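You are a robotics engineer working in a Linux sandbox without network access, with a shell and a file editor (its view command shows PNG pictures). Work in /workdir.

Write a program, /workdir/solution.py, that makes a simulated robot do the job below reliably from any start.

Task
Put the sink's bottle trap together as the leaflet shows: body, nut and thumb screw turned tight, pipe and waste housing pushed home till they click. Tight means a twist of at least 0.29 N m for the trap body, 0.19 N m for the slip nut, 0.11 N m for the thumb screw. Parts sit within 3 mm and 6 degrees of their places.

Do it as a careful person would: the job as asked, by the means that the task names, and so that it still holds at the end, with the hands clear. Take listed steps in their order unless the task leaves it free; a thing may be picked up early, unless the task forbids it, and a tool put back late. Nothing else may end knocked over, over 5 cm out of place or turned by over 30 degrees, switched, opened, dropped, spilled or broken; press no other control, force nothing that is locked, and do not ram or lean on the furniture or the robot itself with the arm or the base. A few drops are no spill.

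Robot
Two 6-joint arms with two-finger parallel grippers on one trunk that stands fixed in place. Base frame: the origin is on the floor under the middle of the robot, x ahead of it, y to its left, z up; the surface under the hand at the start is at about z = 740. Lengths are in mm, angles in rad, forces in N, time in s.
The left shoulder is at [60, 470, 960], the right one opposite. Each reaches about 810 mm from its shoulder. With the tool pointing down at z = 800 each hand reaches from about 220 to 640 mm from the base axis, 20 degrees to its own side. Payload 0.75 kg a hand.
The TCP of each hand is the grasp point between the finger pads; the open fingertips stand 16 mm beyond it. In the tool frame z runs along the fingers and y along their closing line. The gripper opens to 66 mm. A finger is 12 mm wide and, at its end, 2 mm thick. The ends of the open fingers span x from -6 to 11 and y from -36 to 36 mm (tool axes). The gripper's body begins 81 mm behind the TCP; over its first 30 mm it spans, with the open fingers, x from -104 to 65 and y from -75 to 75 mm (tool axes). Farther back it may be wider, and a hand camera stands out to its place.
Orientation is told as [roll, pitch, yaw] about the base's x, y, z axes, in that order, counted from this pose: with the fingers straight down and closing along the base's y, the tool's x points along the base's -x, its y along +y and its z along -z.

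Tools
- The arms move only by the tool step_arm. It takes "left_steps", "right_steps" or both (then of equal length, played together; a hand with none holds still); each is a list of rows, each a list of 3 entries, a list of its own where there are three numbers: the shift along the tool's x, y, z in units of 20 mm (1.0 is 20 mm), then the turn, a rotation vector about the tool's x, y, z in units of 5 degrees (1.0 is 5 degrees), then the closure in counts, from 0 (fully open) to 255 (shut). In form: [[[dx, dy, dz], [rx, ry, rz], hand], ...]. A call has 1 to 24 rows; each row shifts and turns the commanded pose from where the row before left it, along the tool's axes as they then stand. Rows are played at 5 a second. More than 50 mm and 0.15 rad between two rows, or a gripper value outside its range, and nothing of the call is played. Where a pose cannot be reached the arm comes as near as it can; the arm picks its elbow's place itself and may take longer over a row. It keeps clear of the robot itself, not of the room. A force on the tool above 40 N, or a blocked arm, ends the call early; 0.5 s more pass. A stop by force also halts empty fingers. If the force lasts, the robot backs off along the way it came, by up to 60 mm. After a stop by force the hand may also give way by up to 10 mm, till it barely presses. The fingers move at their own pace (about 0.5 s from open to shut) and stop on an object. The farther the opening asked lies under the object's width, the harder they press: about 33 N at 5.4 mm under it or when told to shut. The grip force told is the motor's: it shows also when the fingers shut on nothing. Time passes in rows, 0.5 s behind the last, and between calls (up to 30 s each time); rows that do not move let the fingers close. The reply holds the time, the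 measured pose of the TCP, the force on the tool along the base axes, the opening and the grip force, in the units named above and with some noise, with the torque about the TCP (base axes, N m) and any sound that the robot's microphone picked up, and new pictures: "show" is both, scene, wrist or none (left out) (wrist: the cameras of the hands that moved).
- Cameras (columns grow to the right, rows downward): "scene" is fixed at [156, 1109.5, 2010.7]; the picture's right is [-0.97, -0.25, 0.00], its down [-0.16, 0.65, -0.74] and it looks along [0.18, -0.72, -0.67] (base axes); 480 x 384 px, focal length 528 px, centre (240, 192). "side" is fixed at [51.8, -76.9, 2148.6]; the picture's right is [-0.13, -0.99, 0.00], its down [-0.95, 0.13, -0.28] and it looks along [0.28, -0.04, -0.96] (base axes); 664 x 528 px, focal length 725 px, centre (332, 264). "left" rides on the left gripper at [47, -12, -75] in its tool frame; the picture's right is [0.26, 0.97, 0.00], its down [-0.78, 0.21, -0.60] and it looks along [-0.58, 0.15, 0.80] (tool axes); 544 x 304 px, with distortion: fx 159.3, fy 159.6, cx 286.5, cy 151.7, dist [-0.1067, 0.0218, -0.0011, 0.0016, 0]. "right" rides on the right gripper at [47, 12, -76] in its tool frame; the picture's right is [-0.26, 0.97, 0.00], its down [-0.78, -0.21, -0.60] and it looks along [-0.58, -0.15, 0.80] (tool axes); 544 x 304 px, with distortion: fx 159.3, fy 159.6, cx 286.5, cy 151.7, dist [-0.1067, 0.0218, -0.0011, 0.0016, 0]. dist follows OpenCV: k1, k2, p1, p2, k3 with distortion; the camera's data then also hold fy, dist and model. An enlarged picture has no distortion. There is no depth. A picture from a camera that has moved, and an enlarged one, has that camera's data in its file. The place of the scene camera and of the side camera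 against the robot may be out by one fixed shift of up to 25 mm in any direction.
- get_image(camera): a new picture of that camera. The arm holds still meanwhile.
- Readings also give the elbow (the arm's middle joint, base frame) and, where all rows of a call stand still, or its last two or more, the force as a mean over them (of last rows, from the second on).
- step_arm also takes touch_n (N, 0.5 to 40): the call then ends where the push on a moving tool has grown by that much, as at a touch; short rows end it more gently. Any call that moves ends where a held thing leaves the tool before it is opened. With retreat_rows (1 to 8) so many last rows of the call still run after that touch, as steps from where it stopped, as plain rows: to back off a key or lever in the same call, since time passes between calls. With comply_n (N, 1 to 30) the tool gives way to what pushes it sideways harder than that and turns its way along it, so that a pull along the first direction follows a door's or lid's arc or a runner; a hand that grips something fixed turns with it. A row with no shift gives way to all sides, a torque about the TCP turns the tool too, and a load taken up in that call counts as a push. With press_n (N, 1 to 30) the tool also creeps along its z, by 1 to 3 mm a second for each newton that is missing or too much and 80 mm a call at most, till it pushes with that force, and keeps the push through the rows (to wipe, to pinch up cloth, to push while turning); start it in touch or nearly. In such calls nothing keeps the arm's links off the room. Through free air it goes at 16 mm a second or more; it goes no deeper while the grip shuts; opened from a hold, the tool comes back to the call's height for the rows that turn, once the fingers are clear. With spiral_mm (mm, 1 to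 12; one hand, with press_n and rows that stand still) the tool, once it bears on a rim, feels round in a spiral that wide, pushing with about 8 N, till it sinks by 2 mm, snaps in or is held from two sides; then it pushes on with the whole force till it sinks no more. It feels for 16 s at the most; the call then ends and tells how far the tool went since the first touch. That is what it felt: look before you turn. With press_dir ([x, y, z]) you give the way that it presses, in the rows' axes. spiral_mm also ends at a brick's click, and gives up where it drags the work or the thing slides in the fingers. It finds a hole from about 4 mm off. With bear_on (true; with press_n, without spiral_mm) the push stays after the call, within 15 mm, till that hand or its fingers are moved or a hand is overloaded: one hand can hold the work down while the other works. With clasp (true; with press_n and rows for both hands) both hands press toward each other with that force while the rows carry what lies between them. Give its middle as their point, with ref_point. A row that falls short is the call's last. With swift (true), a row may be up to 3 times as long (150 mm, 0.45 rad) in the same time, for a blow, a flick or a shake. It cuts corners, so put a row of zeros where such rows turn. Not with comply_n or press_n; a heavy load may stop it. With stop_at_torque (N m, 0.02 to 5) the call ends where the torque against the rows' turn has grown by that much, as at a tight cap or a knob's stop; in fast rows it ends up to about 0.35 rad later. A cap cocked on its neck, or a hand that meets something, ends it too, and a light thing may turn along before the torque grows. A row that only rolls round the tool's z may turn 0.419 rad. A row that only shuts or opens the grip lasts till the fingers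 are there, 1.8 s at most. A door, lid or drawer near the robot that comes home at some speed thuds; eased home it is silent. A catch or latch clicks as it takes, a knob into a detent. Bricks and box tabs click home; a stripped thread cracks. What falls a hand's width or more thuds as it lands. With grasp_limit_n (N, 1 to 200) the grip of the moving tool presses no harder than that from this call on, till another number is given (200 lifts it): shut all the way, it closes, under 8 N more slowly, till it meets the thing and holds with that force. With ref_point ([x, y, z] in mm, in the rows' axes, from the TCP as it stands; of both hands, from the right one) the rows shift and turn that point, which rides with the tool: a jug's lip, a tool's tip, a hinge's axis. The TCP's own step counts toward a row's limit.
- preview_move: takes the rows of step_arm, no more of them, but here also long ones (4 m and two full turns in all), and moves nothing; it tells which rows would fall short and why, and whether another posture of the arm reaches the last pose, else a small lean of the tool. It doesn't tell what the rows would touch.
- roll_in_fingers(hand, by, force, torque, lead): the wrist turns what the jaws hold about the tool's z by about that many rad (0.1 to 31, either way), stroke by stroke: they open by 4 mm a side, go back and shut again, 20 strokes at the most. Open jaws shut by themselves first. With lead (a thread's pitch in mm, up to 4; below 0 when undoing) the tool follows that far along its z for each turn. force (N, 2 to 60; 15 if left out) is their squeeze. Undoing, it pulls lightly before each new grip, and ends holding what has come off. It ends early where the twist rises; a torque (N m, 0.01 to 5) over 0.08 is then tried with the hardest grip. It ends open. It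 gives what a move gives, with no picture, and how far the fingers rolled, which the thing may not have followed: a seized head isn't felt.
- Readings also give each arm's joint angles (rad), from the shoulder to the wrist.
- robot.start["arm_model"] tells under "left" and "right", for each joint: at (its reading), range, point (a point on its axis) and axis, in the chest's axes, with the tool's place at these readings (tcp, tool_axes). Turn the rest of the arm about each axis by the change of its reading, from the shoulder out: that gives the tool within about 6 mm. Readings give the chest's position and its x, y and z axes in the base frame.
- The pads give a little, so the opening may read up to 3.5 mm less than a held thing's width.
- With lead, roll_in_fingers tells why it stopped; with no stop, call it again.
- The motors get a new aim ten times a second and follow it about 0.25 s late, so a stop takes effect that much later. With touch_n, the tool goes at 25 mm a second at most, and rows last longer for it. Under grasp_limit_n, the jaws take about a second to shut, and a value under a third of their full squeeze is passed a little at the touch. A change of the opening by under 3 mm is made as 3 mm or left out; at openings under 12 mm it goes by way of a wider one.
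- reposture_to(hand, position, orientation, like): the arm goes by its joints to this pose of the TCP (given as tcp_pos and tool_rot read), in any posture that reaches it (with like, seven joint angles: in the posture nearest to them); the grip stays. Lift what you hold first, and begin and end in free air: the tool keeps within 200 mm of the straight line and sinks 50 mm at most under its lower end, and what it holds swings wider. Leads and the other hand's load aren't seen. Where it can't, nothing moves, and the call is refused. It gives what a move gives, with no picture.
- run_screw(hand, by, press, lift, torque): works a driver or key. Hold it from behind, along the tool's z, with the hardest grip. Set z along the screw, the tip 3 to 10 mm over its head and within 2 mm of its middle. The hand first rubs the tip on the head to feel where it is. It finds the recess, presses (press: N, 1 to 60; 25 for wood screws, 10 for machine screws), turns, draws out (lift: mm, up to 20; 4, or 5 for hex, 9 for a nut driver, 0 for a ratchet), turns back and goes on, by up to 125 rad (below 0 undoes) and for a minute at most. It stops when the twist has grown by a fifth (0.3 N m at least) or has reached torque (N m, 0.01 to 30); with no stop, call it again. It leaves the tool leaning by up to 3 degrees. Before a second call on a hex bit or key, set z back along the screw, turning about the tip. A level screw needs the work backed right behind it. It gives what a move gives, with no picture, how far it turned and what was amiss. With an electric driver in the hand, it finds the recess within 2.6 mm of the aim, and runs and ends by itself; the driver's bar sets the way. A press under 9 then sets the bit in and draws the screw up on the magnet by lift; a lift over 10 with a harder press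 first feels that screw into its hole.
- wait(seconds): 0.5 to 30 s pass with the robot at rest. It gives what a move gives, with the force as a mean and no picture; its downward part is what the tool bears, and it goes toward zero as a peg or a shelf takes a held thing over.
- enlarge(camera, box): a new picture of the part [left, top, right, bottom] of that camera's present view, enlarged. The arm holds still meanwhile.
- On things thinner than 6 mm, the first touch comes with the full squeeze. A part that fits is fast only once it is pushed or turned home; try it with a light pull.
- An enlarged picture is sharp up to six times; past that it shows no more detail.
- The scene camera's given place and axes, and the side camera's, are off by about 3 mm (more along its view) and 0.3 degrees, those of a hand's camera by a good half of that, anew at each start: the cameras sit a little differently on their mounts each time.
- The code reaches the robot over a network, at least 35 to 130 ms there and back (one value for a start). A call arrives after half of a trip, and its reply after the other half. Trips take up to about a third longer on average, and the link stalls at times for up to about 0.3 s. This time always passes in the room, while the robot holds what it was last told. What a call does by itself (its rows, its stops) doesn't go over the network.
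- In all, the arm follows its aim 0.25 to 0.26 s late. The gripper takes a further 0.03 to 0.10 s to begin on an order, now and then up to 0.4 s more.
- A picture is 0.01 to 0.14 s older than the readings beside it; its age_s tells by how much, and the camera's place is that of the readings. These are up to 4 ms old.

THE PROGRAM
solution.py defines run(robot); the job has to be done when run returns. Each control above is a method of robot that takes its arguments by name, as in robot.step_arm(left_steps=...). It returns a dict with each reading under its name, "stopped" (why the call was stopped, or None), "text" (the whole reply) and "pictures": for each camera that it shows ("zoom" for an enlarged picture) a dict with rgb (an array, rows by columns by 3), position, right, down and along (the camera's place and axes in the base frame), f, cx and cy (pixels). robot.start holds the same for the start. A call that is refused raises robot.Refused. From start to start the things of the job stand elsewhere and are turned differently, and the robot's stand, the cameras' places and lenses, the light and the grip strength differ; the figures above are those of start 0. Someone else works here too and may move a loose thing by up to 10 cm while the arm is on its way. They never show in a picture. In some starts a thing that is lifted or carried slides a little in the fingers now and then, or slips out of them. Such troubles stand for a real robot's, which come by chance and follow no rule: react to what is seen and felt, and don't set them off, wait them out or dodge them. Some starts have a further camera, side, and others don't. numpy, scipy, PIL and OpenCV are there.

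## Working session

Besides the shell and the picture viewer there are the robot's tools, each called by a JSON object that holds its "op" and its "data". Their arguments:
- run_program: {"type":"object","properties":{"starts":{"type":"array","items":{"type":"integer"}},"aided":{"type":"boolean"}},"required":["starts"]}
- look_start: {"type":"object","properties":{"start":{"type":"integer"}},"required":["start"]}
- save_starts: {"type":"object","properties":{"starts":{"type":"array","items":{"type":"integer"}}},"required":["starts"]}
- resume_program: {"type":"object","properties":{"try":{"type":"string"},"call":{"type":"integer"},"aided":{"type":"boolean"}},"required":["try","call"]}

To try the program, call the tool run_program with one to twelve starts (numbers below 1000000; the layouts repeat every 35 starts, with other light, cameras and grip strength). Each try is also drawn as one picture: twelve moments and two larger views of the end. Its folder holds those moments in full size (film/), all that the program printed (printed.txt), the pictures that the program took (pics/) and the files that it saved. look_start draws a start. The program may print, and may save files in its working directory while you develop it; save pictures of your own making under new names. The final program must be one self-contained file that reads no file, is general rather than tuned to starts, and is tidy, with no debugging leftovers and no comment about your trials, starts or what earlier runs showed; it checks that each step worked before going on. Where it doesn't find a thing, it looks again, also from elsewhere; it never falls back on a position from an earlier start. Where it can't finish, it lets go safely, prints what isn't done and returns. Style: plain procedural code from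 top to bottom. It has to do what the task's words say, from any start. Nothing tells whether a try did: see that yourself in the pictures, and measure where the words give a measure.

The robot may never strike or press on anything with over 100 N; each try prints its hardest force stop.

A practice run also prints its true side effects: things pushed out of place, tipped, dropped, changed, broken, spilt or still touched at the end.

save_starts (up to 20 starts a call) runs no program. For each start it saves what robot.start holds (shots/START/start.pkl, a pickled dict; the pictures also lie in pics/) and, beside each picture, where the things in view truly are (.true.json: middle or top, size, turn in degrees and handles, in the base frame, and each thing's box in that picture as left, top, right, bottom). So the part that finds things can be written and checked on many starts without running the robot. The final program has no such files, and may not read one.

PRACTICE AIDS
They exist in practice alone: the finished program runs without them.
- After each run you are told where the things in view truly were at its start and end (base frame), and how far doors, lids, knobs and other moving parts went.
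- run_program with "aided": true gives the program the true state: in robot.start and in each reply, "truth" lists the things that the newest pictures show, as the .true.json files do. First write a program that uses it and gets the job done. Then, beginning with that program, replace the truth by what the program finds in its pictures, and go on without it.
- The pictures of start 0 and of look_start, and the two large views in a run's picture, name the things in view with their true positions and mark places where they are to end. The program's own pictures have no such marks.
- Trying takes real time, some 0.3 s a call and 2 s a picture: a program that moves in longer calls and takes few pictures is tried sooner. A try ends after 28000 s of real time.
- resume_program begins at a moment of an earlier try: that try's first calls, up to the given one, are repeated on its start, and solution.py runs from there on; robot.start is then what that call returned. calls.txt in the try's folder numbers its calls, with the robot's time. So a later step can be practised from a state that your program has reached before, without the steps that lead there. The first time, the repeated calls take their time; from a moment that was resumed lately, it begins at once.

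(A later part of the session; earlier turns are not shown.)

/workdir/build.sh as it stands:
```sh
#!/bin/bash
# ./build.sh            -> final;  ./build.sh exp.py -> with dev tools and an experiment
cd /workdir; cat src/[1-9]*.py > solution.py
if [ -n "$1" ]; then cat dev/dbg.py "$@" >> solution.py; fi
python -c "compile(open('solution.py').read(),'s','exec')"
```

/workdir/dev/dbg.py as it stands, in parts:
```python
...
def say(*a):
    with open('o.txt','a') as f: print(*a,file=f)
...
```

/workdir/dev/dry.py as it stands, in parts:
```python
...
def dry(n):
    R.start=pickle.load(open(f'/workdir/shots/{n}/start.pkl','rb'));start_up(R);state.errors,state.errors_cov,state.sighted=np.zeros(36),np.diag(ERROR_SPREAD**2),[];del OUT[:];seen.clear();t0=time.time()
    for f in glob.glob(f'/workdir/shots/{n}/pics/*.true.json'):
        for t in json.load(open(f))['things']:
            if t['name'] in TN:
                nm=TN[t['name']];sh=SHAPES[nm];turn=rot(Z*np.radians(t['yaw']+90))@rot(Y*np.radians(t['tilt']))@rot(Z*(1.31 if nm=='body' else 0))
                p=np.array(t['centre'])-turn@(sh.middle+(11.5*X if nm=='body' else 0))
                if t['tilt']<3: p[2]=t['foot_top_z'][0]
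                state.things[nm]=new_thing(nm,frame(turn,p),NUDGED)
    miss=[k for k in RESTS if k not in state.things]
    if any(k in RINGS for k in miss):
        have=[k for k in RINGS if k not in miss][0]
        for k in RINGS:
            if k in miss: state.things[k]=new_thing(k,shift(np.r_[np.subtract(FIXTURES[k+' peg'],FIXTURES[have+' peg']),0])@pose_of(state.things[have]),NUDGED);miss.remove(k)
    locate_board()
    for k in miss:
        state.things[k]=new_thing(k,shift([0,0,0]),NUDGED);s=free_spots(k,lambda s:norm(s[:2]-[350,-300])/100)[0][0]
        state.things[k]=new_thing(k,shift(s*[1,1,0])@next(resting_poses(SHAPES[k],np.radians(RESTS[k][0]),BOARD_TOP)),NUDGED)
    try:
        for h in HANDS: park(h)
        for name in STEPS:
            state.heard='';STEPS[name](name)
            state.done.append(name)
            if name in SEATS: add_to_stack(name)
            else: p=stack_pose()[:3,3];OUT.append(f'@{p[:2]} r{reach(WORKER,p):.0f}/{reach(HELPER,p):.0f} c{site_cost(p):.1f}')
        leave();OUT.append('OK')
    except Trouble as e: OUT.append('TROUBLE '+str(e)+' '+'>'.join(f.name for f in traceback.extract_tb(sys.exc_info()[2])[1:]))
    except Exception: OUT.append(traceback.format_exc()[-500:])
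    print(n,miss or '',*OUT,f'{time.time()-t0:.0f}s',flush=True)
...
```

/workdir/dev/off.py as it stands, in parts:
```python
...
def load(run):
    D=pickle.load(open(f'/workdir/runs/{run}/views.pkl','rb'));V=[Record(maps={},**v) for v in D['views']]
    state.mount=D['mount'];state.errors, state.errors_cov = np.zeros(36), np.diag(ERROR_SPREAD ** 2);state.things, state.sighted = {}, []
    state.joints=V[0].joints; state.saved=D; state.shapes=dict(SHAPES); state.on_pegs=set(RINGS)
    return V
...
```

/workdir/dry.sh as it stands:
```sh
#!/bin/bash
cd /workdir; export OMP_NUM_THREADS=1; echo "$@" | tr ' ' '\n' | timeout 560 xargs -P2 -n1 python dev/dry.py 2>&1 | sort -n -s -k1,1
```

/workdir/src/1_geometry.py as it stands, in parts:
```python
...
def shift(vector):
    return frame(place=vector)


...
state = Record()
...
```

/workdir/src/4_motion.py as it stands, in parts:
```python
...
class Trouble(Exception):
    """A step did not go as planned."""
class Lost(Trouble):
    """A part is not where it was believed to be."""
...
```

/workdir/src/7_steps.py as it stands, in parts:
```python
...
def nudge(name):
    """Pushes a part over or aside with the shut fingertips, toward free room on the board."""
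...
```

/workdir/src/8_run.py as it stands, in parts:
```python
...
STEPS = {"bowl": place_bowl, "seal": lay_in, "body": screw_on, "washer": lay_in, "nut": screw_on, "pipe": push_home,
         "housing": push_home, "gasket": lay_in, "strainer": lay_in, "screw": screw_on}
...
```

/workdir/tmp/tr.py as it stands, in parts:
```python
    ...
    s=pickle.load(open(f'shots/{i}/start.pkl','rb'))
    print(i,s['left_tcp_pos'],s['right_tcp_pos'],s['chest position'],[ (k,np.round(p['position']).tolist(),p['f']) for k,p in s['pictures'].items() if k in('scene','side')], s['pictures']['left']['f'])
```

```bash
cd /workdir; ./dry.sh 27 28 29 30 31 32 33 34 | cut -c1-260; cat dev/dbg.py
```

```text
27  gasR11> bowR0> @[ 404. -169.] r457/726 c0.3 seaL11> seaR0 bodL34(2.2)> bodR0 [h14+50 1.0] wasL0> wasR0 nutL11> nutR0 [h72+0 1.4] pipR18_ pipR22 houR0 gasR0 strR0 scrR35 scrR0 [h149+0 1.4] OK 58s
28  bowR0> @[ 346. -124.] r449/659 c0.1 seaR11 bodL53(3.2)> bodR0 [h14+50 1.1] wasL0> wasR0 nutL15> nutR0 [h72+0 1.5] pipR32 houR0 gasR10 strR0 scrR35 scrR0 [h149+0 1.4] OK 28s
29  bowR0> @[304. -72.] r467/595 c1.0 seaR21(1.6)> seaR0 bodL34(2.2)> bodR0 [h14+50 1.4] wasL0> wasR0 nutL0> nutR0 [h66+0 1.6] pipR19_ pipR32 houR0 gasR11 strR29 scrR35 scrR0 [h149+0 1.5] OK 47s
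30  gasR11> bowR15> @[ 397. -168.] r453/722 c0.4 seaL11> seaR0 bodR30_ bodR31> bodR0 [h14+50 1.0] wasL0> wasR0 nutL15> nutR0 [h72+0 1.4] pipR36(2.5)_ pipR22 houR0 gasR0 strR0 scrR35 scrR0 [h149+0 1.4] OK 43s
31  gasR11> bowR15> @[ 341. -189.] r398/716 c0.0 seaL11> seaR0 bodL1_ bodR31> bodR0 [h14+50 1.1] wasL0> wasR0 nutL15> nutR0 [h72+0 1.6] pipR33_ pipR32 houR0 gasR0 strR0 scrR38(3.0) scrR0 [h149+0 1.4] OK 47s
32  gasR11> bowR15> @[ 379. -150.] r451/697 c0.4 seaL11> seaR0 bodR46(1.7)> bodR0 [h14+50 1.0] wasL0> wasR0 nutL15> nutR0 [h72+0 1.5] pipR32 houR0 gasR0 strR0 scrR33(1.8)_ scrR35 scrR0 [h149+0 1.4] OK 40s
33  scrR0_ bowL0> bowR0> @[ 417. -178.] r462/740 c1.4 seaL11> seaR0 bodL34> bodR0 [h14+50 1.1] wasL0> wasR0 nutL0> nutR0 [h72+0 1.6] pipR22 houR0 gasR11 strR0 scrR35 scrR0 [h149+0 1.4] OK 55s
34  gasR11> bowR15> @[ 353. -162.] r425/696 c0.0 seaL11> seaR0 bodL34(1.7)> bodR0 [h14+50 1.1] wasL0> wasR0 nutL15> nutR0 [h72+0 1.5] pipR44(2.2) houR0 gasR0 strR0 scrR0_ scrR35 scrR0 [h149+0 1.4] OK 31s
# ======== dev only
import pickle, time, os, traceback, sys
DEV_LINE=sys._getframe().f_lineno
np.set_printoptions(linewidth=200, suppress=True, precision=2)
TRUE_NAMES={'trap bowl':'bowl','bowl seal':'seal','pipe washer':'washer','waste gasket':'gasket','slip nut':'nut','inlet pipe':'pipe','waste housing':'housing','waste strainer':'strainer','thumb screw':'screw','trap body':'body','trap board':'board','trap leaflet':'leaflet'}
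VIEWS=[]; LOG=[]; TRUTH={}; CALLS=[0]; NOISY=[-9]
def say(*a):
    with open('o.txt','a') as f: print(*a,file=f)
class Spy:
    def __init__(s,robot): s.r=robot; s.start=robot.start; s.Refused=robot.Refused; s.eat(robot.start)
    def eat(s,r):
        for t in r.get('truth') or []: TRUTH[TRUE_NAMES.get(t['name'],t['name'])]=t
    def __getattr__(s,n):
        def f(**k):
            CALLS[0]+=1
            r=getattr(s.r,n)(**k); s.eat(r)
            if n not in('enlarge','get_image'):
                x=[l for l in r['text'].split('\n') if not l.startswith(('right_','chest','left_','time','truth','stops so')) and 'joints allow' not in l]
                if x or r['stopped']:
                    if CALLS[0]>NOISY[0]+2 or r['stopped'] or 'heard' in r['text']: say('   !!',CALLS[0],*[l.replace('; the commanded pose is now the measured one','').replace(', approached as far as the arm can','') for l in x or [r['stopped']]])
                    NOISY[0]=CALLS[0]
                h=k.get('hand') or ('left' if 'left_steps' in k else 'right')
                note(r);state.aim[h]=PENDING[0];q=state.joints[h];c=read_joints(h,state.aim[h]);p=tool_pose(h)[:3,3];F=np.array(r[h+'_force']);b=bearing(h,p)
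                LOG.append(dict(call=CALLS[0],hand=h,q=q,aim=state.aim[h],F=F,M=r[h+'_moment'],n=len(k.get(h+'_steps',[])),rows=k.get(h+'_steps'),stopped=r['stopped'],t=r['time']))
                with open('moves.txt','a') as g: print(CALLS[0],n[:4] if n!='step_arm' else '',h[0],len(k.get(h+'_steps',[])),f'r{reach(h,p):.1f} t{b*550:.1f} z{p[2]:.1f} F {F@heading(b):.0f} {F@heading(b+PI/2):.0f} {F[2]:.1f} Mz',r[h+'_moment'][2],'w',r[h+'_gripper_width'],r[h+'_grip_force'],f'q6 {q[5]:.2f} lag',*((q-c)*1e3).round().astype(int) if c is not None else '',*[f'{a}={b}' for a,b in k.items() if 'steps' not in a and n=='step_arm'],x or '',file=g)
            return r
        return f
def _peek(r,h):
    q=np.array(r[h+'_joint angles'])[[0,1,3,4,5,6]];q[[0,3,5]]*=-SIDE[h];return q
PENDING=[None];_order=order
def order(hand,aim,control,/,**k): PENDING[0]=aim;return _order(hand,aim,control,**k)
_snapshot=snapshot
def snapshot(hand,box):
    v=_snapshot(hand,box); v.truth=dict(TRUTH); v.call=CALLS[0]; v.tag=[]; v.dots=[]; cv2.imwrite(f'v{v.call}.png',v.rgb[...,::-1])
    VIEWS.append(Record(**{k:x for k,x in vars(v).items() if k not in('rgb','maps')})); return v
def dump():
    pickle.dump(LOG,open('log.pkl','wb'))
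    pickle.dump(dict(views=[{k:x for k,x in vars(v).items() if k!='maps'} for v in VIEWS],mount=state.mount,errors=state.errors,wood=state.wood,cov=state.errors_cov),open('views.pkl','wb'))
def outside(P,rad,cam=None):
    cam=cam or ('side' if 'side' in state.lens else 'scene');c=state.lens[cam];d=apply(inv(picture_pose(c)),P)
    u=c['f']*d[:2]/d[2]+[c['cx'],c['cy']];r=c['f']*rad/d[2]
    return state.robot.enlarge(camera=cam,box=[int(max(x,0)) for x in np.r_[u-r,u+r]])
def tr(n):
    t=TRUTH[n];return f"{n} {t['centre']} yaw {t['yaw']} tilt {t['tilt']} z {t['foot_top_z']}"
_edge_maps=edge_maps;_kept=[]
def edge_maps(view,scale):
    if not any(v is view for v in _kept):
        _kept.append(view)
        if len(_kept)>2: _kept.pop(0).maps={}
    return _edge_maps(view,scale)
def _dots(view,shape,pose):
    try: view.__dict__.setdefault('dots',[]).append(project(view,clear_outline(view,shape,pose,1.5,())[0]).astype(np.float32))
    except Exception: pass
def desc(n):
    t=state.things[n];P=pose_of(t);s=f"{n} at {P[:3,3].round(1)} tilt {np.degrees(angle(P[:3,2],Z)):.1f}"
    if t.hand: O=own_pose(t);s+=f" in hand {O[:3,3].round(1)} axis {(O[:3,2]*57.3).round(1)}"
    return s
_match=match;LAST=[]
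def match(view,thing,others=()):
    s=_match(view,thing,others);LAST.append(s);del LAST[:-30];return s
_sight=sight
def sight(view,name,spread=None,guesses=()):
    del LAST[:];old=state.things[name];ok=_sight(view,name,spread,guesses);LAST[1:]=sorted(LAST[1:],key=lambda s:s.support)[-1:];view.tag.append(name+('' if ok else '?'));t=state.things[name]
    _dots(view,t.shape,t.sightings[-1].pose if ok else LAST[-1].pose)
    say(f"#{view.call} {view.hand[0]} sight {'ok' if ok else 'FAIL'}{' new' if t is not old else ''}",' '.join(f's{s.support:.2f} h{s.share:.2f} x{s.surprise:.0f}' for s in LAST),desc(name));return ok
_identify=identify
def identify(hand,place,names,*a):
    before=set(state.things);ok=_identify(hand,place,names,*a);say(f'#{CALLS[0]} identify',place.round(),set(state.things)-before or 'NOTHING');return ok
def checkpoint(tag):
    say(f'== checkpoint {tag} call {CALLS[0]} t {state.reply["time"]}')
    pickle.dump(({k:v for k,v in vars(state).items() if k not in('robot',)},CALLS[0],TRUTH),open(f'cp_{tag}.pkl','wb'))
def restore(robot):
    """Loads the checkpoint whose readings match this start, if any."""
    import glob
    if robot.start['time']==0: _start_up(Spy(robot));return False
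    for f in sorted(glob.glob('/workdir/runs/*/cp_*.pkl'),reverse=True):
        o=open(os.path.dirname(f)+'/o.txt').read();tag=os.path.basename(f)[3:-4]
        t=[float(l.split()[-1]) for l in o.split('\n') if l.startswith(f'== checkpoint {tag} ')]
        if not t or abs(t[-1]-robot.start['time'])>40: continue
        d,c,T=pickle.load(open(f,'rb'))
        if all(norm(np.subtract(d['reply'][h+'_tcp_pos'],robot.start[h+'_tcp_pos']))<.9 for h in HANDS):
            vars(state).update(d);state.heard="";CALLS[0]=c;TRUTH.update(T);state.robot=Spy(robot);note(robot.start);say('restored',f);upgrade();return True
    raise RuntimeError('no checkpoint %s %s'%(robot.start['time'],robot.start['left_tcp_pos']))
_steer=steer
def steer(hand,tip,target,*a,**k):
    c=CALLS[0];ok=_steer(hand,tip,target,*a,**k);m=apply(tool_pose(hand),tip)-target;q=state.joints[hand][0]
    say(f'#{CALLS[0]} {hand[0]} steer {CALLS[0]-c} steps {"ok" if ok else "HIT"} rad {m@heading(q):.1f} tan {m@heading(q+PI/2):.1f} z {m[2]:.1f} F {state.reply[hand+"_force"]} reach {reach(hand,target):.0f}');return ok
_pick=pick
def pick(hand,name,grip):
    T=pose_of(state.things[name])@grip.pose;say(f'#{CALLS[0]} PICK {name} {hand} w {grip.width} wall {grip.wall} tilt {np.degrees(angle(T[:3,2],-Z)):.0f} slant {T[2,1]:.2f} cost {grip.cost:.2f}')
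    _pick(hand,name,grip);say('   width',state.width[hand],state.reply[hand+'_grip_force'])
def photo(hand,P,rad,tag):
    v=picture_of(hand,P,rad);v.tag.append(tag);return v
def turn_no(first):
    import glob
    return len([d for d in glob.glob('/workdir/runs/*/film.png') if int(d.split('/')[3][:3])>=first])
def inhand(hand,name,tag,z0=10):
    v=photo(hand,apply(tool_pose(hand),Z*z0),42,tag);best=None
    for z in (z0-4,z0,z0+4):
        for p in (-.5,-.25,0,.25,.5):
            s=_match(v,new_thing(name,frame(rot(Y*(PI+p)),[1,0,z])@shift(-SHAPES[name].middle),[2,1,3,.05,.12,.05],hand))
            if best is None or s.support>best.support: best=s
    O=camera_mount(hand)@best.pose;return f's{best.support:.2f} mid {apply(O,SHAPES[name].middle).round(1)} ax {(O[:2,2]*57.3).round()}'
def S(seat): return f'seat {seat[:3,3].round(1)} tilt {np.degrees(angle(seat[:3,2],Z)):.1f} bowl {stack_pose()[:3,3].round(1)}'
def upgrade():
    state.heard=""
    if not isinstance(getattr(state,'grip',None),dict): g=getattr(state,'grip',None);state.grip={h:g if held_by(h) else None for h in HANDS}
_back_off=back_off
def back_off(hand,*a,**k):
    c=len(LOG);p=apply(tool_pose(hand),FINGERTIPS);w=approach_way(tool_pose(hand));_back_off(hand,*a,**k);q=state.joints[hand][0]
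    D=np.array([apply(tool_pose(hand,l['q']),FINGERTIPS)-p for l in LOG[c:]]);D-=np.outer(D@w,w)
    if np.abs(D[:-1]).max()>2: say(f'#{CALLS[0]} back_off rad',(D@heading(q)).round(1),'tan',np.abs(D[:-1]@heading(q+PI/2)).max().round(1))
def cp(tag): pause('right');checkpoint(tag)
_stroke=stroke
def stroke(*a):
    c=len(LOG);ok=_stroke(*a);say(f'#{CALLS[0]} stroke',ok,f'drag {state.drag}',' '.join(f"{l['q'][5]:.2f}:{l['M'][2]:.2f}" for l in LOG[c:]),'w',state.width['right']);return ok
def T(*ns): state.robot.get_image(camera='scene');say('   T',*[tr(n) for n in ns])
def resync(hand):
    for k in range(8):
        if not slide(hand,Z*(3 if k%4<2 else -3),touch_n=.5): return
    say('no resync')
_press=press
def press(hand,*a):
    c=len(LOG);p=tool_pose(hand)[:3,3];ok=_press(hand,*a);h=heading(state.joints[hand][0])
    say(f'#{CALLS[0]} press',ok,' '.join(f"{l['F'][2]:.0f}:{(tool_pose(hand,l['q'])[:3,3]-p)@h:.1f}/{tool_pose(hand,l['q'])[2,3]-p[2]:.1f}" for l in LOG[c:]));return ok

def tru(n): return tr(n) if n in TRUTH else n+' ?'
_recover=recover;NREC=[0]
def recover(trouble,keep):
    say(f'#{CALLS[0]} TROUBLE',trouble,'>'.join(f.name for f in traceback.extract_tb(trouble.__traceback__)[1:] if f.lineno<DEV_LINE))
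    if TRUTH:
        for c in ('scene','side'):
            if c in state.lens: state.robot.get_image(camera=c)
        say('   T',*[tru(n) for n in {'bowl',getattr(trouble,'name','bowl'),list(STEPS)[len(state.done)]}])
    state.trouble=(getattr(trouble,'name',None),str(trouble));cp(f't{CALLS[0]}');state.trouble=None;dump();_recover(trouble,keep)
_seat_of=seat_of
def seat_of(name):
    s=_seat_of(name);say(f'#{CALLS[0]} SEAT',name,S(s));return s
_carry_out=carry_out
def carry_out(name):
    if name in state.done: return
    _carry_out(name);cp(name);dump()
    if name==LAST_STEP: raise Trouble('enough')
_survey=survey
def survey(o):
    try: _survey(o)
    except Exception: say('SURVEY TROUBLE',traceback.format_exc()[-500:]);raise
_find_parts=find_parts
def find_parts():
    if not state.things: _find_parts();cp('survey')
    elif getattr(state,'trouble',None):
        n,t=state.trouble;state.trouble=None;_recover(Lost(n) if n else Trouble(t),1)
_put_down=put_down
def put_down(hand,name,pose):
    say(f'#{CALLS[0]} PUT {name} at',pose[:3,3].round(),'lean',np.degrees(angle(pose[:3,2],Z)).round());_put_down(hand,name,pose)
_steady=steady
def steady(name):
    _steady(name);g=state.grip[HELPER];say(f'#{CALLS[0]} STEADY h {g.height} lift {g.lift} w {state.width[HELPER]}')
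_start_up=start_up;_run=run;LAST_STEP=None
def start_up(robot): pass
def run(robot):
    try: restore(robot);_run(state.robot);say('END done',len(state.done),'t',state.reply['time'],'cpu',time.process_time().__round__())
    except Exception: say('EXC',traceback.format_exc()[-900:]);print('EXC')
    finally: dump()
```

```bash
cd /workdir; cat src/6_handling.py
```

```text
# ---------------------------------------------------------------- steering

HOVER, LOW_HOVER = 65.0, 38.0
FRICTION = np.array([8, 2, 2])  # The force that the joints' friction may feign: outward, sideways and upward.


def push_on(hand, way=-Z):
    return -np.dot(state.reply[hand + "_force"], way)


def approach_way(tool):
    """As near straight down as the fingers can go without moving along their closing line."""
    return unit(tool[2, 1] * tool[:3, 1] - Z)


def hover_height(hand, goal):
    """How high over a pose the tool can wait without stretching the arm."""
    way = approach_way(goal)
    return next((height for height in (HOVER, 55, 45) if strain(hand, shift(-height * way) @ goal) < 1), LOW_HOVER)


def come_over(hand, goal):
    """Brings the tool over a pose and some way down, which takes up the joints' slack, and sets it straight."""
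    way, height = approach_way(goal), hover_height(hand, goal)
    joints = joints_for(hand, shift(-height * way) @ goal)
    if joints is None:
        raise Trouble(f"the {hand} arm cannot reach its place")
    travel(hand, joints)
    slide(hand, .55 * (height - 25) * way)
    straighten(hand, goal)


def straighten(hand, goal):
    for _ in range(2):
        tool, way = tool_pose(hand), approach_way(goal)
        miss, turn = goal[:3, 3] - tool[:3, 3], rotvec(goal @ inv(tool))
        aside = miss - (miss @ way) * way
        if norm(turn) > .009 or norm(aside) > 3:
            aim = state.aim[hand]
            play(hand, [twisted(aim, np.r_[aside + 3 * way, turn] * part, aim[:3, 3]) for part in (.4, .7, 1)])


def steer(hand, tip, target, way=-Z, bear=5, narrow=12):
    """Brings a point of the tool to a target in short steps. Tells whether it got there before something
    pushed back by `bear` N.

    The elbow follows small corrections only as long as it keeps sliding the same way. For a larger one it is
    swung through its slack and back, which is left out on the last `narrow` mm."""
    wrist = apply(tool_pose(hand), -LINKS[5]) + target - apply(tool_pose(hand), tip) - 12 * way
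    flow = unit(wrist - SHOULDER[hand]) @ way
    pushes, swings, waits = [], 0, 0
    for _ in range(70):
        miss = target - apply(tool_pose(hand), tip)
        if miss @ way < .6:
            return True
        _, axes, places = chain(hand, state.joints[hand])
        downstream = np.sign(flow) * unit(np.cross(way, axes[1]))
        ahead = miss @ downstream
        across = miss - (miss @ way) * way - ahead * downstream
        if miss @ way > narrow and (swings == 0 or ahead < -.6 - 3 * abs(flow) and swings < 5):
            swing = np.sign(flow) * .022 * np.cross(axes[2], places[4] - places[2])
            correction = (ahead - .7) * downstream + .8 * across
            moves = [swing, swing + correction, swing + correction, swing / 2 + correction + way / 2, correction + way]
            swings += 1
        elif norm(across) > .75 and narrow - 4 < miss @ way < narrow + 9 and waits < 12:
            moves, waits = [np.clip(norm(across), 1, 1.5) * unit(across)], waits + 1
        else:
            step = np.clip(.35 * miss @ way, min(2, miss @ way), 8)
            moves = [step * way + np.clip(.9 * (ahead - .15), -.6 * abs(flow) * step, .4 * step) * downstream + .7 * across]
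        pushes.append(push_on(hand, way))
        went = play(hand, [shift(move) @ state.aim[hand] for move in moves])
        if not went or push_on(hand, way) > np.clip(np.median(pushes), 2, 5) + bear:
            return False
    return False


def creep(hand, tip, target, stride, free=0 * Z, steps=20):
    """Shifts the aim, a little at a time, till a point of the tool has come as far as the target.
    Along the free direction the point may go as it likes."""
    way = unit(target - apply(tool_pose(hand), tip))
    for _ in range(steps):
        miss = target - apply(tool_pose(hand), tip)
        miss -= (miss @ free) * free
        step = .8 * (miss - (miss @ way) * way) + np.clip(miss @ way, 1, stride) * way
        if miss @ way < .5 or not slide(hand, step, 20):
            return


def roll(hand, end, pace, lead=0.0, **options):
    """Rolls the wrist to this angle, by `pace` a row, advancing by `lead` a turn."""
    turn = end - read_joints(hand, state.aim[hand])[5]
    turns = np.linspace(0, turn, int(abs(turn) / pace) + 2)[1:]
    return play(hand, [state.aim[hand] @ frame(rot(Z * part), Z * lead * part / (2 * PI)) for part in turns], **options)


def wind(hand, turns):
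    """Turns the joints' aims by these small angles."""
    joints = state.joints[hand]
    return play(hand, [twisted(state.aim[hand], jacobian(hand, joints) @ turns, read_pose(hand, joints)[:3, 3])])


def bear_down(hand, force):
    """Winds the joints up so that the tool pushes straight down by this much more."""
    return wind(hand, -force * jacobian(hand, state.joints[hand])[2] / JOINT_STIFFNESS)


def ease_off(hand):
    """Unwinds the joints till the tool hardly pushes any more, so that it stays put when it is freed."""
    for _ in range(3):
        axes = rot(Z * state.joints[hand][0])
        force = state.reply[hand + "_force"] @ axes
        force = force - np.clip(force, -FRICTION, FRICTION)
        if norm(force) < 2.5:
            return
        wind(hand, axes @ (force * [.4, .4, .9]) @ jacobian(hand, state.joints[hand])[:3] / JOINT_STIFFNESS)


def press(hand, force):
    """Pushes straight down, harder and harder till this force is reached or something snaps in, and eases off."""
    spot = tool_pose(hand)[:3, 3]
    for _ in range(24):
        drift = tool_pose(hand)[:3, 3] - spot
        if "snap" in state.heard or push_on(hand) > force or drift[2] < -17:
            break
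        if norm(drift[:2]) > 1.5:
            slide(hand, -.4 * drift * [1, 1, 0])
        if not bear_down(hand, np.clip(force - push_on(hand), 2, 5)):
            break
    ease_off(hand)


def take_weight(hand, way=Z):
    """Winds the joints through their slack till the shoulder starts to lift. A plain lift would swing the tool."""
    start = state.joints[hand]
    rates = np.linalg.solve(jacobian(hand, start), np.r_[way, 0, 0, 0])
    turns = np.clip(2000 * rates, -1, 1) * [0, 0, .011, 0, .004, 0]
    for _ in range(12):
        turns[1] = -np.clip(.003 * (push_on(hand) + 3), .005, .02)
        wind(hand, turns)
        turns *= 0
        if state.joints[hand][1] < start[1] - .0015:
            return


def back_off(hand, distance=None, narrow=14):
    """Draws the tool back the way it came, with care over the first `narrow` mm."""
    tip, way = apply(tool_pose(hand), FINGERTIPS), -approach_way(tool_pose(hand))
    distance = distance or hover_height(hand, tool_pose(hand))
    take_weight(hand, way)
    creep(hand, FINGERTIPS, tip + narrow * way, 5)
    slide(hand, (distance - narrow) * way, 12)


# ---------------------------------------------------------------- grips

FINGERTIPS = np.array([1, -.7, 16.3])
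# Where a part is held: piece, height on its axis, width there, how far the fingertips reach past that,
# and for a grip on a ring's wall that wall's radius.
HOLDS = {"bowl": [(0, 38.5, 48.6, 4, 0), (0, 28.5, 58, 8, 0)],
         "seal": [(0, 0, 3.5, 1.2, 26.75), (0, 0, 3.5, 1.2, -26.75), (0, 1.5, 57, 6, 0)],
         "body": [(0, 72, 46.2, 6.5, 0), (0, 8, 57, 9, 0), (1, 44, 32.2, 7, 0)],
         "washer": [(0, 4.5, 4.1, 1.3, 18.45), (0, 4.5, 4.1, 1.3, -18.45)],
         "nut": [(0, 10, 55, 8, 0)],
         "pipe": [(0, 45, 32, 9, 0), (0, 80, 32, 5, 0), (0, 10, 32, 7, 0)],
         "housing": [(0, 31.5, 57, 9, 0)],
         "gasket": [(0, 0, 6.5, 1.2, 25.25), (0, 0, 6.5, 1.2, -25.25), (0, 2, 57, 6, 0)],
         "strainer": [(0, 10.3, 58, 4, 0)],
         "screw": [(0, 32, 24, 4.5, 0)]}


def cheapest(options):
    return min(options, key=lambda option: option.cost, default=Record(cost=np.inf))


def grips(name, pitches):
    """Ways to hold a part, the fingers pitched by these angles from its axis."""
    thing, found = state.things[name], []
    pose = pose_of(thing)
    for rank, (piece, height, width, bite, wall) in enumerate(HOLDS[name]):
        place = thing.shape.pieces[piece][1] @ shift(Z * height)
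        up, pad = (pose @ place)[2], FINGERTIPS - bite * Z
        for spin, pitch in itertools.product(np.arctan2(up[1], up[0]) + np.arange(24) * PI / 12, pitches):
            grip = place @ frame(pointing(spin, pitch)) @ shift(wall * Y)
            if wall:  # A leaning ring is taken at its high side, the fingers leaning half as much.
                if (pose @ grip)[2, 3] - up[3] < abs(wall) * norm(up[:2]) - 1.2:
                    continue
                grip = grip @ frame(rot(X * (pose @ grip)[2, 1] / 2))
            grip = grip @ shift(-pad)
            tool = pose @ grip
            tilt, slant = angle(tool[:3, 2], -Z), abs(tool[2, 1])
            if tilt < 1.1 and slant < .51:
                found.append(Record(pose=grip, pad=pad, width=width, opening=min(OPEN, width + (10 if wall else 18)),
                                    bite=bite, wall=wall, rank=rank,
                                    cost=.3 * rank + tilt ** 2 + 2 * slant + (8 if wall else .4) * min(abs(pitch), .7) ** 2))
    return found


def strain(hand, tool):
    """How awkward a pose is for an arm: stretched, with a straight wrist or with its roll near the end."""
    joints = joints_for(hand, tool)
    if joints is None or joints[4] < .3 or joints[2] < .5 or abs(joints[5]) > 2.9:
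        return np.inf
    return 1.5 * max(0, 1.15 - joints[2]) + .1 / joints[4] + 15 * max(0, .45 - joints[4]) + .03 * joints[5] ** 2


def room_for(hand, tool, opening, *names):
    """How easily the tool can come down to this pose at a part: a cost, infinite if it cannot."""
    path = [shift(-height * approach_way(tool)) @ tool for height in (0, 20, LOW_HOVER + 4)]
    if max(strain(hand, pose) for pose in path) == np.inf:
        return np.inf
    spare = [*names, names[0] + " peg", *movable(hand)]
    room = min(clearance(hand, joints_for(hand, pose), opening, spare, True) for pose in path)
    return 2 / room + strain(hand, tool) if room > 2.5 else np.inf


def on_peg(name):
    """Whether the part is a flat ring that a peg fills, so that no finger gets inside it."""
    pose = pose_of(state.things[name])
    return name in ("seal", "gasket") and angle(pose[:3, 2], Z) < .05 and 5 < pose[2, 3] - BOARD_TOP < 16


def ground_under(points):
    on_board = (np.abs(apply(inv(state.board), points)[:, :2]) < BOARD_HALF + 4).all(1)
    return np.where(on_board, BOARD_TOP, TABLE_TOP)


def usable_grips(hand, name, pitches):
    """The grips that this hand can take on the part as it lies, the easiest first."""
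    thing, usable = state.things[name], []
    if thing.hand:
        state.grip[thing.hand].pose = inv(own_pose(thing))
        suits = angle(own_pose(thing)[:3, 2], -Z) < np.abs(pitches).max() + .25
        return [state.grip[hand]] if hand == thing.hand and suits else []
    spare = ["bowl"] if norm((middle_of(thing) - middle_of(state.things["bowl"]))[:2]) < 25 else []
    for grip in grips(name, pitches):
        tool = pose_of(thing) @ grip.pose
        # A peg has ribs along the board's diagonals.
        if on_peg(name) and np.abs(tool[:3, 1] @ state.board[:3, :2]).max() < .96:
            continue
        if name in RINGS and on_peg(name) == bool(grip.wall) or strain(hand, tool) == np.inf:
            continue
        fingers = apply(tool, np.vstack(finger_points(grip.width + 2) + finger_points(grip.opening)))
        lift = max(0, (ground_under(fingers) - fingers[:, 2]).max() + (-1.5 if grip.wall else 1.5))
        if lift < 1.5 + grip.bite / 3 and (grip.wall or distance_to(thing, fingers + lift * Z).min() > 0):
            grip.pose, grip.pad = grip.pose @ shift(lift * tool[2, :3]), grip.pad - lift * tool[2, :3]
            room = room_for(hand, pose_of(thing) @ grip.pose, grip.opening, name, *spare)
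            if room == np.inf:
                grip.opening = grip.width + 6
                room = 1 + room_for(hand, pose_of(thing) @ grip.pose, grip.width + 2, name, *spare)
            grip.hand, grip.cost = hand, grip.cost + room
            usable.append(grip)
    return sorted((grip for grip in usable if grip.cost < np.inf), key=lambda grip: grip.cost)


def set_fingers(hand, opening, force=200):
    state.opening[hand] = opening
    play(hand, [state.aim[hand]] * 3, grasp_limit_n=force)


def check(hand, name, spread, guesses=()):
    """Looks at a thing from where the hand is, and raises Lost if it is not within spread of its place."""
    if not any(sight(picture_with(hand, [name], margin), name, spread, guesses) for margin in (10, 25)):
        raise Lost(name)


def held_spread(hand):
    return PINCHED if state.grip[hand].wall else SLID


def check_held(hand, name):
    """The same for a thing in the fingers, where it may have swung. A squashed ring can only be felt."""
    grip = state.grip[hand]
    if name not in RINGS or state.width[hand] > grip.width - 7:
        if not sight(picture_with(hand, [name]), name, held_spread(hand)):
            swung = [twisted(own_pose(state.things[name]), np.r_[0, 0, 0, turn * Y], grip.pad) for turn in (-.7, -.35, .35, .7)]
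            check(hand, name, 2 * np.array(held_spread(hand)), swung)


def grasp(hand, name, grip):
    """Brings the fingers round a part, with two looks on the way, and shuts them gently."""
    state.opening[hand] = grip.opening
    come_over(hand, pose_of(state.things[name]) @ grip.pose)
    for short in (22, 0):
        check(hand, name, LEANING if grip.wall else NUDGED)
        goal = pose_of(state.things[name]) @ grip.pose
        steer(hand, grip.pad, apply(goal, grip.pad) - short * approach_way(goal), approach_way(goal), 2.5 if grip.wall and not short else 5)
    if norm(apply(goal, grip.pad) - apply(tool_pose(hand), grip.pad)) > 5:
        back_off(hand)
        attach(name, None, SETTLED)
        raise Lost(name)
    if not grip.wall:
        set_fingers(hand, grip.width - 7, 3)
    state.grip[hand] = grip


def attach(name, hand, spread):
    """From now on the thing is believed to move with this hand, or with none."""
    pose = pose_of(state.things[name])
    state.things[name] = new_thing(name, inv(tool_pose(hand)) @ pose if hand else pose, spread, hand)


def take(hand, name, grip):
    grasp(hand, name, grip)
    set_fingers(hand, max(grip.width - 12, 0))
    attach(name, hand, held_spread(hand))


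def pick(hand, name, grip):
    if not held_by(hand):
        take(hand, name, grip)
        state.on_pegs.discard(name)
        back_off(hand)
        check_held(hand, name)


def unseat(hand, name, grip):
    """Sets a rubber ring half off its peg, where its wall can be reached. Held from outside it would squash."""
    grasp(hand, name, grip)
    tool, seat = tool_pose(hand), pose_of(state.things[name])
    way = unit(np.cross(tool[:3, 1], Z))
    way *= np.sign(way @ (SHOULDER[hand] - tool[:3, 3]))
    set_fingers(hand, grip.width - 7.5, 9)
    take_weight(hand)
    for _ in range(7):
        moved = apply(tool_pose(hand), FINGERTIPS) - apply(tool, FINGERTIPS)
        if moved[2] > 7 or state.width[hand] < grip.width - 3.5:  # The ring gives once it is clear of the peg.
            break
        slide(hand, 3 * Z - .5 * moved * [1, 1, 0])
    slide(hand, 4 * Z + 16 * way)
    set_fingers(hand, OPEN)
    state.grip[hand] = None
    back_off(hand)
    state.on_pegs.discard(name)
    state.things[name] = new_thing(name, shift(4 * way) @ seat, LEANING)
    check(hand, name, LEANING, askew(shift(-2 * Z) @ seat, .3, 8))


def let_go(hand):
    while held_by(hand):
        attach(held_by(hand).name, None, [2, 2, 2, .04, .04, .05])
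    ease_off(hand)
    set_fingers(hand, state.grip[hand].opening)
    state.grip[hand] = None


def put_down(hand, name, pose):
    come_over(hand, pose @ inv(own_pose(state.things[name])))
    check_held(hand, name)
    held = own_pose(state.things[name])
    goal = pose @ inv(held)
    straighten(hand, goal)
    steer(hand, held[:3, 3], pose[:3, 3] - Z, bear=3)
    let_go(hand)
    back_off(hand)
    state.things[name] = new_thing(name, pose, [3, 3, 1, .03, .03, .1])
    check(hand, name, [5, 5, 2, .08, .08, .15])


def room_round(points, spare):
    """The distance from each point to the nearest thing."""
    return np.min([distance_to(thing, points) for thing in state.things.values() if thing.name not in spare], 0)


def free_spots(name, cost, spare=()):
    """Places on the board with room for a part: (place, cost), the cheapest first."""
    spots = apply(state.board, [(x, y, 0) for x in np.arange(-130, 131, 10) for y in np.arange(-345, 346, 15)])
    costs = [cost(spot) + .02 * max(0, 65 - room) if room > 42 else np.inf
             for spot, room in zip(spots, room_round(spots + 12 * Z, (name, *spare)))]
    chosen = []
    for index in np.argsort(costs):
        if costs[index] < np.inf and len(chosen) < 20 and all(norm(spots[index] - spots[other]) > 35 for other in chosen):
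            chosen.append(index)
    return [(spots[index], costs[index]) for index in chosen]


def set_on(thing, grip, place, lean, yaw):
    """The thing's pose when it is tipped to this lean, turned by yaw and set on a place."""
    turn = pose_of(thing)[:3, :3]
    side = turn[:, 2] if abs(turn[2, 2]) < .98 else -turn @ grip.pose[:3, 2]
    turn = rot(Z * yaw) @ swing(turn[:, 2], np.sin(lean) * unit(side * [1, 1, 0]) + np.cos(lean) * Z) @ turn
    return frame(turn, place - np.r_[(turn @ thing.shape.middle)[:2], (thing.shape.hull @ turn[2]).min()])


def plan_move(hand, name, pitches, goals, lean=0.0, then=lambda pose: 0):
    """The cheapest way to take a part to one of these (place, cost), given what each pose will then cost."""
    thing, plans, possible = state.things[name], [], {}
    kinds = {(grip.rank, *np.round(grip.pose[2, :3], 1)): grip for grip in usable_grips(hand, name, pitches)[::-1]}
    for grip, (place, cost), yaw in itertools.product(kinds.values(), goals, np.arange(12) * PI / 6):
        pose = set_on(thing, grip, place, lean, yaw)
        tool = pose @ grip.pose
        cost += grip.cost + .6 * angle(tool[:3, 2], -Z) ** 2 + abs(pose[:3, 2] @ heading(bearing(WORKER, place)))
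        cost += max(0, -tool[2, 0])  # From under the fingers the camera sees little of the place.
        if abs(tool[2, 1]) < .51 and tool[2, 2] < -.4 and strain(hand, tool) < np.inf:
            plans.append(Record(hand=hand, grip=grip, pose=pose, cost=cost + strain(hand, tool)))
    for plan in sorted(plans, key=lambda plan: plan.cost)[:4000]:
        key = (*np.round(plan.pose[:2, 3] / 10), *np.round(3 * plan.pose[:2, 2]))
        if key not in possible and len(possible) < 20:
            gap = room_round(apply(plan.pose, thing.shape.hull), [name]).min() if len(goals) > 1 else 20
            if gap > 10 and room_for(hand, plan.pose @ plan.grip.pose, plan.grip.opening, name) < np.inf:
                plan.cost += 10 / gap + then(plan.pose)
                possible[key] = plan
    return cheapest(possible.values())


def move_part(name, plan):
    pick(plan.hand, name, plan.grip)
    put_down(plan.hand, name, plan.pose)
```

```bash
cd /workdir
python - <<'E'
import pickle
plan={14:['unscrew'],
      0:['unscrew','screw1'],
      1:['body1','nudge_pipe','screw3'],
      3:['body3','nut1','held_housing'],
      4:['nudge_nut','nut2','held_screw'],
      6:['body0','nudge_screw','held_nut'],
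      9:['held_body','nut0','screw0'],
      17:['body_back','held_washer','nudge_housing'],
      7:['held_seal','unscrew','nudge_strainer'],
      8:['nudge_body','held_gasket','held_pipe']}
tab={}
for n,p in plan.items():
    s=pickle.load(open(f'shots/{n}/start.pkl','rb'));tab[tuple(s['left_tcp_pos'])+tuple(s['right_tcp_pos'])]=p
open('dev/force.py','w').write('TABLE='+repr(tab)+'''
FORCE=[]
def forced(tag):
    if tag in FORCE: FORCE.remove(tag);say(f'#{CALLS[0]} FORCED',tag);return True
def current(): return list(STEPS)[len(state.done)]
_run2=run
def run(robot):
    s=robot.start;k=np.r_[s['left_tcp_pos'],s['right_tcp_pos']]
    FORCE[:]=TABLE[min(TABLE,key=lambda t:norm(k-t))];say('FORCE',FORCE);_run2(robot)
_stroke2=stroke;NS={}
def stroke(*a):
    n=current();k=NS.get(n,0);NS[n]=k+1
    if forced(f'{n}{k}'): raise (Lost(n) if k%2 else Trouble('forced'))
    return _stroke2(*a)
_take_back=take_back
def take_back(name):
    if forced('body_back'): raise Lost(name)
    _take_back(name)
_seat_of2=seat_of
def seat_of(name):
    s=_seat_of2(name)
    return shift(2*Z)@s if name=='nut' and forced('unscrew') else s
_prepare=prepare
def prepare(name,*a,**k):
    if name==current() and forced('nudge_'+name):
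        nudge(name);raise Lost(name)
    return _prepare(name,*a,**k)
_bring_over=bring_over
def bring_over(name,base='bowl',wrist=0.0):
    _bring_over(name,base,wrist)
    if base=='bowl' and forced('held_'+name): raise (Trouble('forced') if name in('nut','pipe','gasket') else Lost('bowl'))
''')
E
head -c 600 dev/force.py; ./build.sh dev/force.py; cat s.sh; cat src/5_looking.py
```

```text
TABLE={(324.0, 140.8, 1032.5, 332.2, -118.6, 995.6): ['unscrew'], (349.5, 43.6, 971.2, 408.1, -387.8, 1085.6): ['unscrew', 'screw1'], (317.2, 157.7, 1059.1, 307.0, -175.3, 1092.4): ['body1', 'nudge_pipe', 'screw3'], (342.8, 83.1, 993.1, 350.4, -228.6, 1051.6): ['body3', 'nut1', 'held_housing'], (346.2, 68.3, 971.5, 397.2, -334.9, 1030.7): ['nudge_nut', 'nut2', 'held_screw'], (338.5, 100.3, 972.0, 441.8, -293.6, 1024.1): ['body0', 'nudge_screw', 'held_nut'], (349.7, 228.3, 1002.1, 335.8, -107.9, 972.3): ['held_body', 'nut0', 'screw0'], (345.9, 71.0, 971.9, 343.1, -282.1, 1038.5): ['body_back', #!/bin/bash
# s.sh [n newest runs]: troubles of each
cd /workdir; date +%H:%M
for R in $(ls -d runs/* | tail -${1:-1}); do echo "$R: $(grep '^== checkpoint' $R/o.txt | grep -v ' t[0-9]* call' | tail -1 | cut -d' ' -f3-) $(grep '^END' $R/o.txt)"; grep -E "${G:-TROUBLE|EXC|!!|   T }" $R/o.txt | head -${N:-8} | cut -c1-${W:-200}; done
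# ---------------------------------------------------------------- looking

# Views of a part: the turn of the line of sight from the arm's bearing, its tilt and the hand's roll.
VIEWS_ROUND = ((0, .3, 0), (.6, .7, 1.3), (-.6, .7, -1.3), (1.3, .9, 0), (-1.3, .9, 0), (0, .1, -2.5), (PI, .3, 2.3))
NUDGED = [5, 5, 1, .02, .02, .1]
SHOVED = [4, 4, .3, .008, .008, .1]
SLID = [2, 1, 3, .04, .12, .08]
SETTLED = [3, 3, 3, .06, .06, .2]
PINCHED = [3, 1, .7, .15, .15, .1]
LEANING = [5, 5, 2, .12, .12, .1]


def viewing_pose(hand, target, distance, yaw, tilt, spin, inward=.15):
    """The tool pose from which its camera sees the target past the fingers, looking along yaw and tilt."""
    camera = camera_mount(hand)[:3, 3]
    sight = unit(Z - inward * unit(camera * [1, 1, 0]))
    turn = pointing(yaw, tilt, spin) @ swing(sight, Z)
    return frame(turn, target - turn @ (camera + distance * sight))


def is_easy(joints):
    """Whether there are such joints, with the wrist bent down and the arm not stretched."""
    return joints is not None and joints[4] > 0 and joints[2] > .55 and joints[1] < 1.1


def nearer_hand(place):
    """The hand that is to look at a place: the nearer one, unless only the other one is empty."""
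    return min(HANDS, key=lambda hand: reach(hand, place) + 330 * bool(state.grip[hand]))


def overviews(hand, places):
    """Pictures from high above, each of about 450 by 230 mm of the table, round those places that can be seen so."""
    views = []
    for place in places:
        target = np.r_[place[:2], BOARD_TOP]
        yaw = bearing(hand, target)
        for tilt in np.arange(0, 1, .1):
            joints = joints_for(hand, viewing_pose(hand, target, 400, yaw, tilt, yaw + .26 * SIDE[hand], .06))
            if is_easy(joints) and clearance(hand, joints, spare=movable(hand)) > 30:
                travel(hand, joints)
                views.append(snapshot(hand, [170, 0, 404, 131]))
                break
    return views


def face(hand, target, wish, distance=180):
    """Brings the hand's camera to the free place nearest to the wished view of a point."""
    offsets = sorted(itertools.product(range(-4, 5), range(-3, 5), range(-3, 4), range(4)), key=norm)
    for offset in offsets:
        turn, tilt, spin, farther = np.r_[wish, distance] + np.multiply(offset, [.3, .15, .5, 25])
        joints = joints_for(hand, viewing_pose(hand, target, farther, bearing(hand, target) + turn, tilt, spin))
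        if is_easy(joints) and clearance(hand, joints, spare=movable(hand)) > 28:
            return travel(hand, joints)
    raise Trouble("a part cannot be looked at closely")


def picture_of(hand, points, margin):
    return snapshot(hand, box_around(hand, np.vstack([points + margin * way for way in (X, -X, Y, -Y)])))


def picture_with(hand, names, margin=10):
    hulls = [apply(pose_of(state.things[name]), state.things[name].shape.hull) for name in names]
    return picture_of(hand, np.vstack(hulls), margin)


def fits(thing, sighting):
    """Whether a sighting is to be trusted. Less is asked of the stack, whose joints are a little out of true."""
    return sighting.support > (.57 if thing.hand or thing.name == "bowl" else .62) and sighting.share > .2 and sighting.surprise < 30


def sight(view, name, spread=None, guesses=()):
    """Tells whether the picture shows the thing where it is believed, or within spread of that or of a guess.
    Keeps what it shows."""
    thing = state.things[name]
    others = [other for other in state.things.values() if other is not thing]
    sighting = match(view, thing, others)
    seen = fits(thing, sighting)
    for pose in [own_pose(thing), *guesses] if spread is not None else ():
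        moved = new_thing(name, pose, spread, thing.hand)
        second = match(view, moved, others)
        if fits(moved, second) and (not seen or second.support - sighting.support > .03 + .1 * (sighting.share - second.share)):
            thing, sighting, seen = moved, second, True
    if seen:
        state.things[name] = thing
        add_sighting(thing, sighting)
    return seen


def askew(pose, lean, offset):
    """The pose shifted by offset and tipped by lean toward each of eight sides."""
    return [pose @ frame(rot(lean * np.cross(Z, way)), offset * way) for way in map(heading, np.arange(8) * PI / 4)]


def set_level(thing):
    """A part found standing on the board or the table stands level there, which tells the arms' tilt."""
    pose = own_pose(thing)
    for level in [BOARD_TOP + PEG_HEIGHT] if thing.name in state.on_pegs else [BOARD_TOP, TABLE_TOP]:
        if angle(pose[:3, 2], Z) < .05 and abs(pose[2, 3] - level) < (15 if thing.name in state.on_pegs else 4):
            upright = frame(rot(np.cross(pose[:3, 2], Z)) @ pose[:3, :3], np.r_[pose[:2, 3], level])
            thing.guess, thing.pivot = upright, apply(upright, thing.shape.middle)
            thing.twist, thing.spread = pose_gap(thing.shape, pose, upright), np.array([30, 30, .5, .01, .01, .2])
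            adjust()


def believe(candidate):
    thing = new_thing(candidate.name, candidate.pose, [30, 30, 30, .3, .3, .3])
    add_sighting(thing, candidate.sighting)
    return thing


def credit(candidate, view=None):
    """How much speaks for a candidate, by its own picture and by one from another side."""
    support = candidate.sighting.support
    if view:
        thing = believe(candidate)
        second = match(view, thing, state.things.values())
        support *= second.support * fits(thing, second)
        state.sighted.pop()
        adjust()
    return candidate.merit * support ** 6


def first_look(hand, place, names, anywhere):
    """The few likeliest of these parts, each either way up, by one close picture of a place."""
    size = max(state.shapes[name].size for name in names)
    face(hand, place, VIEWS_ROUND[0], 150 + size)
    view = picture_of(hand, place, 35 + size)
    spots = [place + 25 * heading(k * PI / 2) for k in range(4)] if anywhere else [place]
    for leans in (RESTS, dict.fromkeys(names, range(0, 181, 15))):
        found = [c for c in candidates(view, {name: leans[name] for name in names}, spots)
                 if c.merit > .2 and c.sighting.support > .67 and (anywhere or is_vacant(c))]
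        if found:
            break
    kinds = {(c.name, round(c.pose[2, 2])): c for c in sorted(found, key=credit)}
    return sorted(kinds.values(), key=credit, reverse=True)[:4]


def identify(hand, place, names, views=2):
    """Looks closely at a place from several sides and keeps whichever of these parts lies there.
    From above, round parts look much alike, so a slanted view has to decide."""
    found, name, margin = first_look(hand, place, names, views > 2), None, 25 if views > 2 else 10
    wishes = list(VIEWS_ROUND[1:] if len(state.things) % 2 == 0 else VIEWS_ROUND[2:0:-1] + VIEWS_ROUND[3:])
    while found and not name and len(wishes) > 2:
        face(hand, found[0].place, wishes.pop(0))
        view = picture_of(hand, np.vstack([apply(c.pose, state.shapes[c.name].hull) for c in found]), margin)
        credits = [credit(c, view) for c in found]
        if max(credits) > 0:
            name = found[np.argmax(credits)].name
            state.things[name] = believe(found[np.argmax(credits)])
            sight(view, name)
    while name and wishes and len(state.things[name].sightings) < views:
        face(hand, middle_of(state.things[name]), wishes.pop(0))
        sight(picture_with(hand, [name], margin), name)
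    if name:
        set_level(state.things[name])


def is_vacant(candidate):
    """Whether a part could rest at the candidate's pose: on the table, before the leaflet and not inside another."""
    hull = apply(candidate.pose, state.shapes[candidate.name].hull)
    x, y, _ = candidate.place
    return (ground_under(hull).min() - 12 < hull[:, 2].min() < BOARD_TOP + 20 and abs(y - state.board[1, 3]) < TABLE_HALF - 60
            and (x < state.leaflet_x + 20 or y < state.leaflet_y)
            and all(norm((middle_of(thing) - candidate.place)[:2]) > 25 for thing in state.things.values()
                    if thing.name in RESTS))


def pick_out(views, names, rests, close_views=2):
    """Goes to the likeliest places in these pictures, best first, till all these parts are identified."""
    wanted = {name: RESTS[name][:rests] for name in names if name not in state.things}
    found = [c for view in views for c in candidates(view, wanted)]
    tried = []
    for c in sorted(found, key=lambda c: -c.merit):
        missing = [name for name in names if name not in state.things]
        if (c.name in missing and c.merit > .08 and len(tried) < 3 + len(wanted) and (close_views > 2 or is_vacant(c))
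                and all(norm((c.place - place)[:2]) > 20 for place in tried)):
            tried.append(c.place)
            identify(c.sighting.hand if close_views > 2 else nearer_hand(c.place), c.place, missing, close_views)
    return all(name in state.things for name in names)


def sweep(hand, offset=0):
    """Overviews of this hand's half of the table."""
    near, far = (40, 300) if hand == "left" else (-170, -430)
    return overviews(hand, np.array([(330, far), (490, far), (490, near), (330, near)]) + offset)


def search(names, rests=None, close_views=2, hands=HANDS):
    """Sweeps the table from changing places till these parts are found."""
    for offset in ((-50, 60), (60, -70), (0, 130)):
        if all(name in state.things for name in names):
            return
        pick_out([view for hand in hands for view in sweep(hand, offset)], names, rests, close_views)
    missing = [name for name in names if name not in state.things]
    if missing:
        raise Trouble("cannot find the " + " and the ".join(missing))


def find_again(name, guesses=()):
    """Looks for a part that was not seen at its place: from other sides, then round that place, then everywhere."""
    place, pose, seen = middle_of(state.things[name]), pose_of(state.things[name]), 0
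    hand = nearer_hand(place)
    guesses = [*guesses, *(shift(14 * ring * heading(k * PI / 3 / ring)) @ pose for ring in (1, 2) for k in range(6 * ring))]
    for wish in VIEWS_ROUND[1:5] if name == "bowl" else VIEWS_ROUND[:3]:
        face(hand, place, wish, 150 + state.shapes[name].size)
        seen += sight(picture_with(hand, [name], 32), name, None if seen else SETTLED, guesses)
        if seen == 2:
            return
    if name not in FIXTURES:
        state.on_pegs.discard(name)
        del state.things[name]
        pick_out(overviews(hand, [place - 60 * X, place + 60 * X]), [name], None)
        search([name])


def set_board(turn, ring):
    """Places the board by a ring on its peg, and behind it the room that the leaflet may take up."""
    state.board = frame(turn, middle_of(state.things[ring]) * [1, 1, 0] - turn @ [*FIXTURES[ring + " peg"], -BOARD_TOP])
    state.leaflet_x, state.leaflet_y = state.board[:2, 3] + [190, -80]


def locate_board():
    """Places the board, its pegs and its block by the rings on the pegs."""
    known = np.array([FIXTURES[name + " peg"] for name in RINGS])
    seen = np.array([middle_of(state.things[name])[:2] for name in RINGS])
    pairs = sorted(itertools.combinations(range(3), 2), key=lambda p: -norm(known[p[0]] - known[p[1]]))
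    for i, j in pairs:
        along = (seen[i] - seen[j]) / (known[i] - known[j])[1]
        if abs(norm(along) - 1) < .03 and abs(along[0]) < .1:
            break
    turn = rot(Z * np.arctan2(-along[0], along[1]))
    set_board(turn, RINGS[i])
    for name, place in FIXTURES.items():
        state.things[name] = new_thing(name, state.board @ shift([*place, 0]), [5, 5, 1, .005, .005, .03])


def survey(offset):
    """Learns each arm's errors on a coloured ring, then finds the board and all the other parts."""
    state.errors, state.errors_cov = np.zeros(36), np.diag(ERROR_SPREAD ** 2)
    state.things, state.sighted, state.wood, views = {}, [], {}, {}
    state.board, state.leaflet_x, state.leaflet_y = shift([450, 0, BOARD_TOP]), 570, -1000
    for hand in HANDS:
        park(hand)
    for hand, ring in (("left", "washer"), ("right", "gasket")):
        views[hand] = sweep(hand, offset)
        state.wood[hand] = wood_tint(views[hand])
        pick_out(views[hand], [ring], 1, len(VIEWS_ROUND))
        search([ring], 1, len(VIEWS_ROUND), [hand])
    set_board(np.eye(3), "gasket")
    pick_out(views["left"] + views["right"], list(RESTS), 1)
    search(list(RESTS))
    far_hand = OTHER[state.things["bowl"].sightings[0].hand]
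    for wish in VIEWS_ROUND[:2]:
        face(far_hand, middle_of(state.things["bowl"]), wish)
        sight(picture_with(far_hand, ["bowl"], 20), "bowl")
    locate_board()
```

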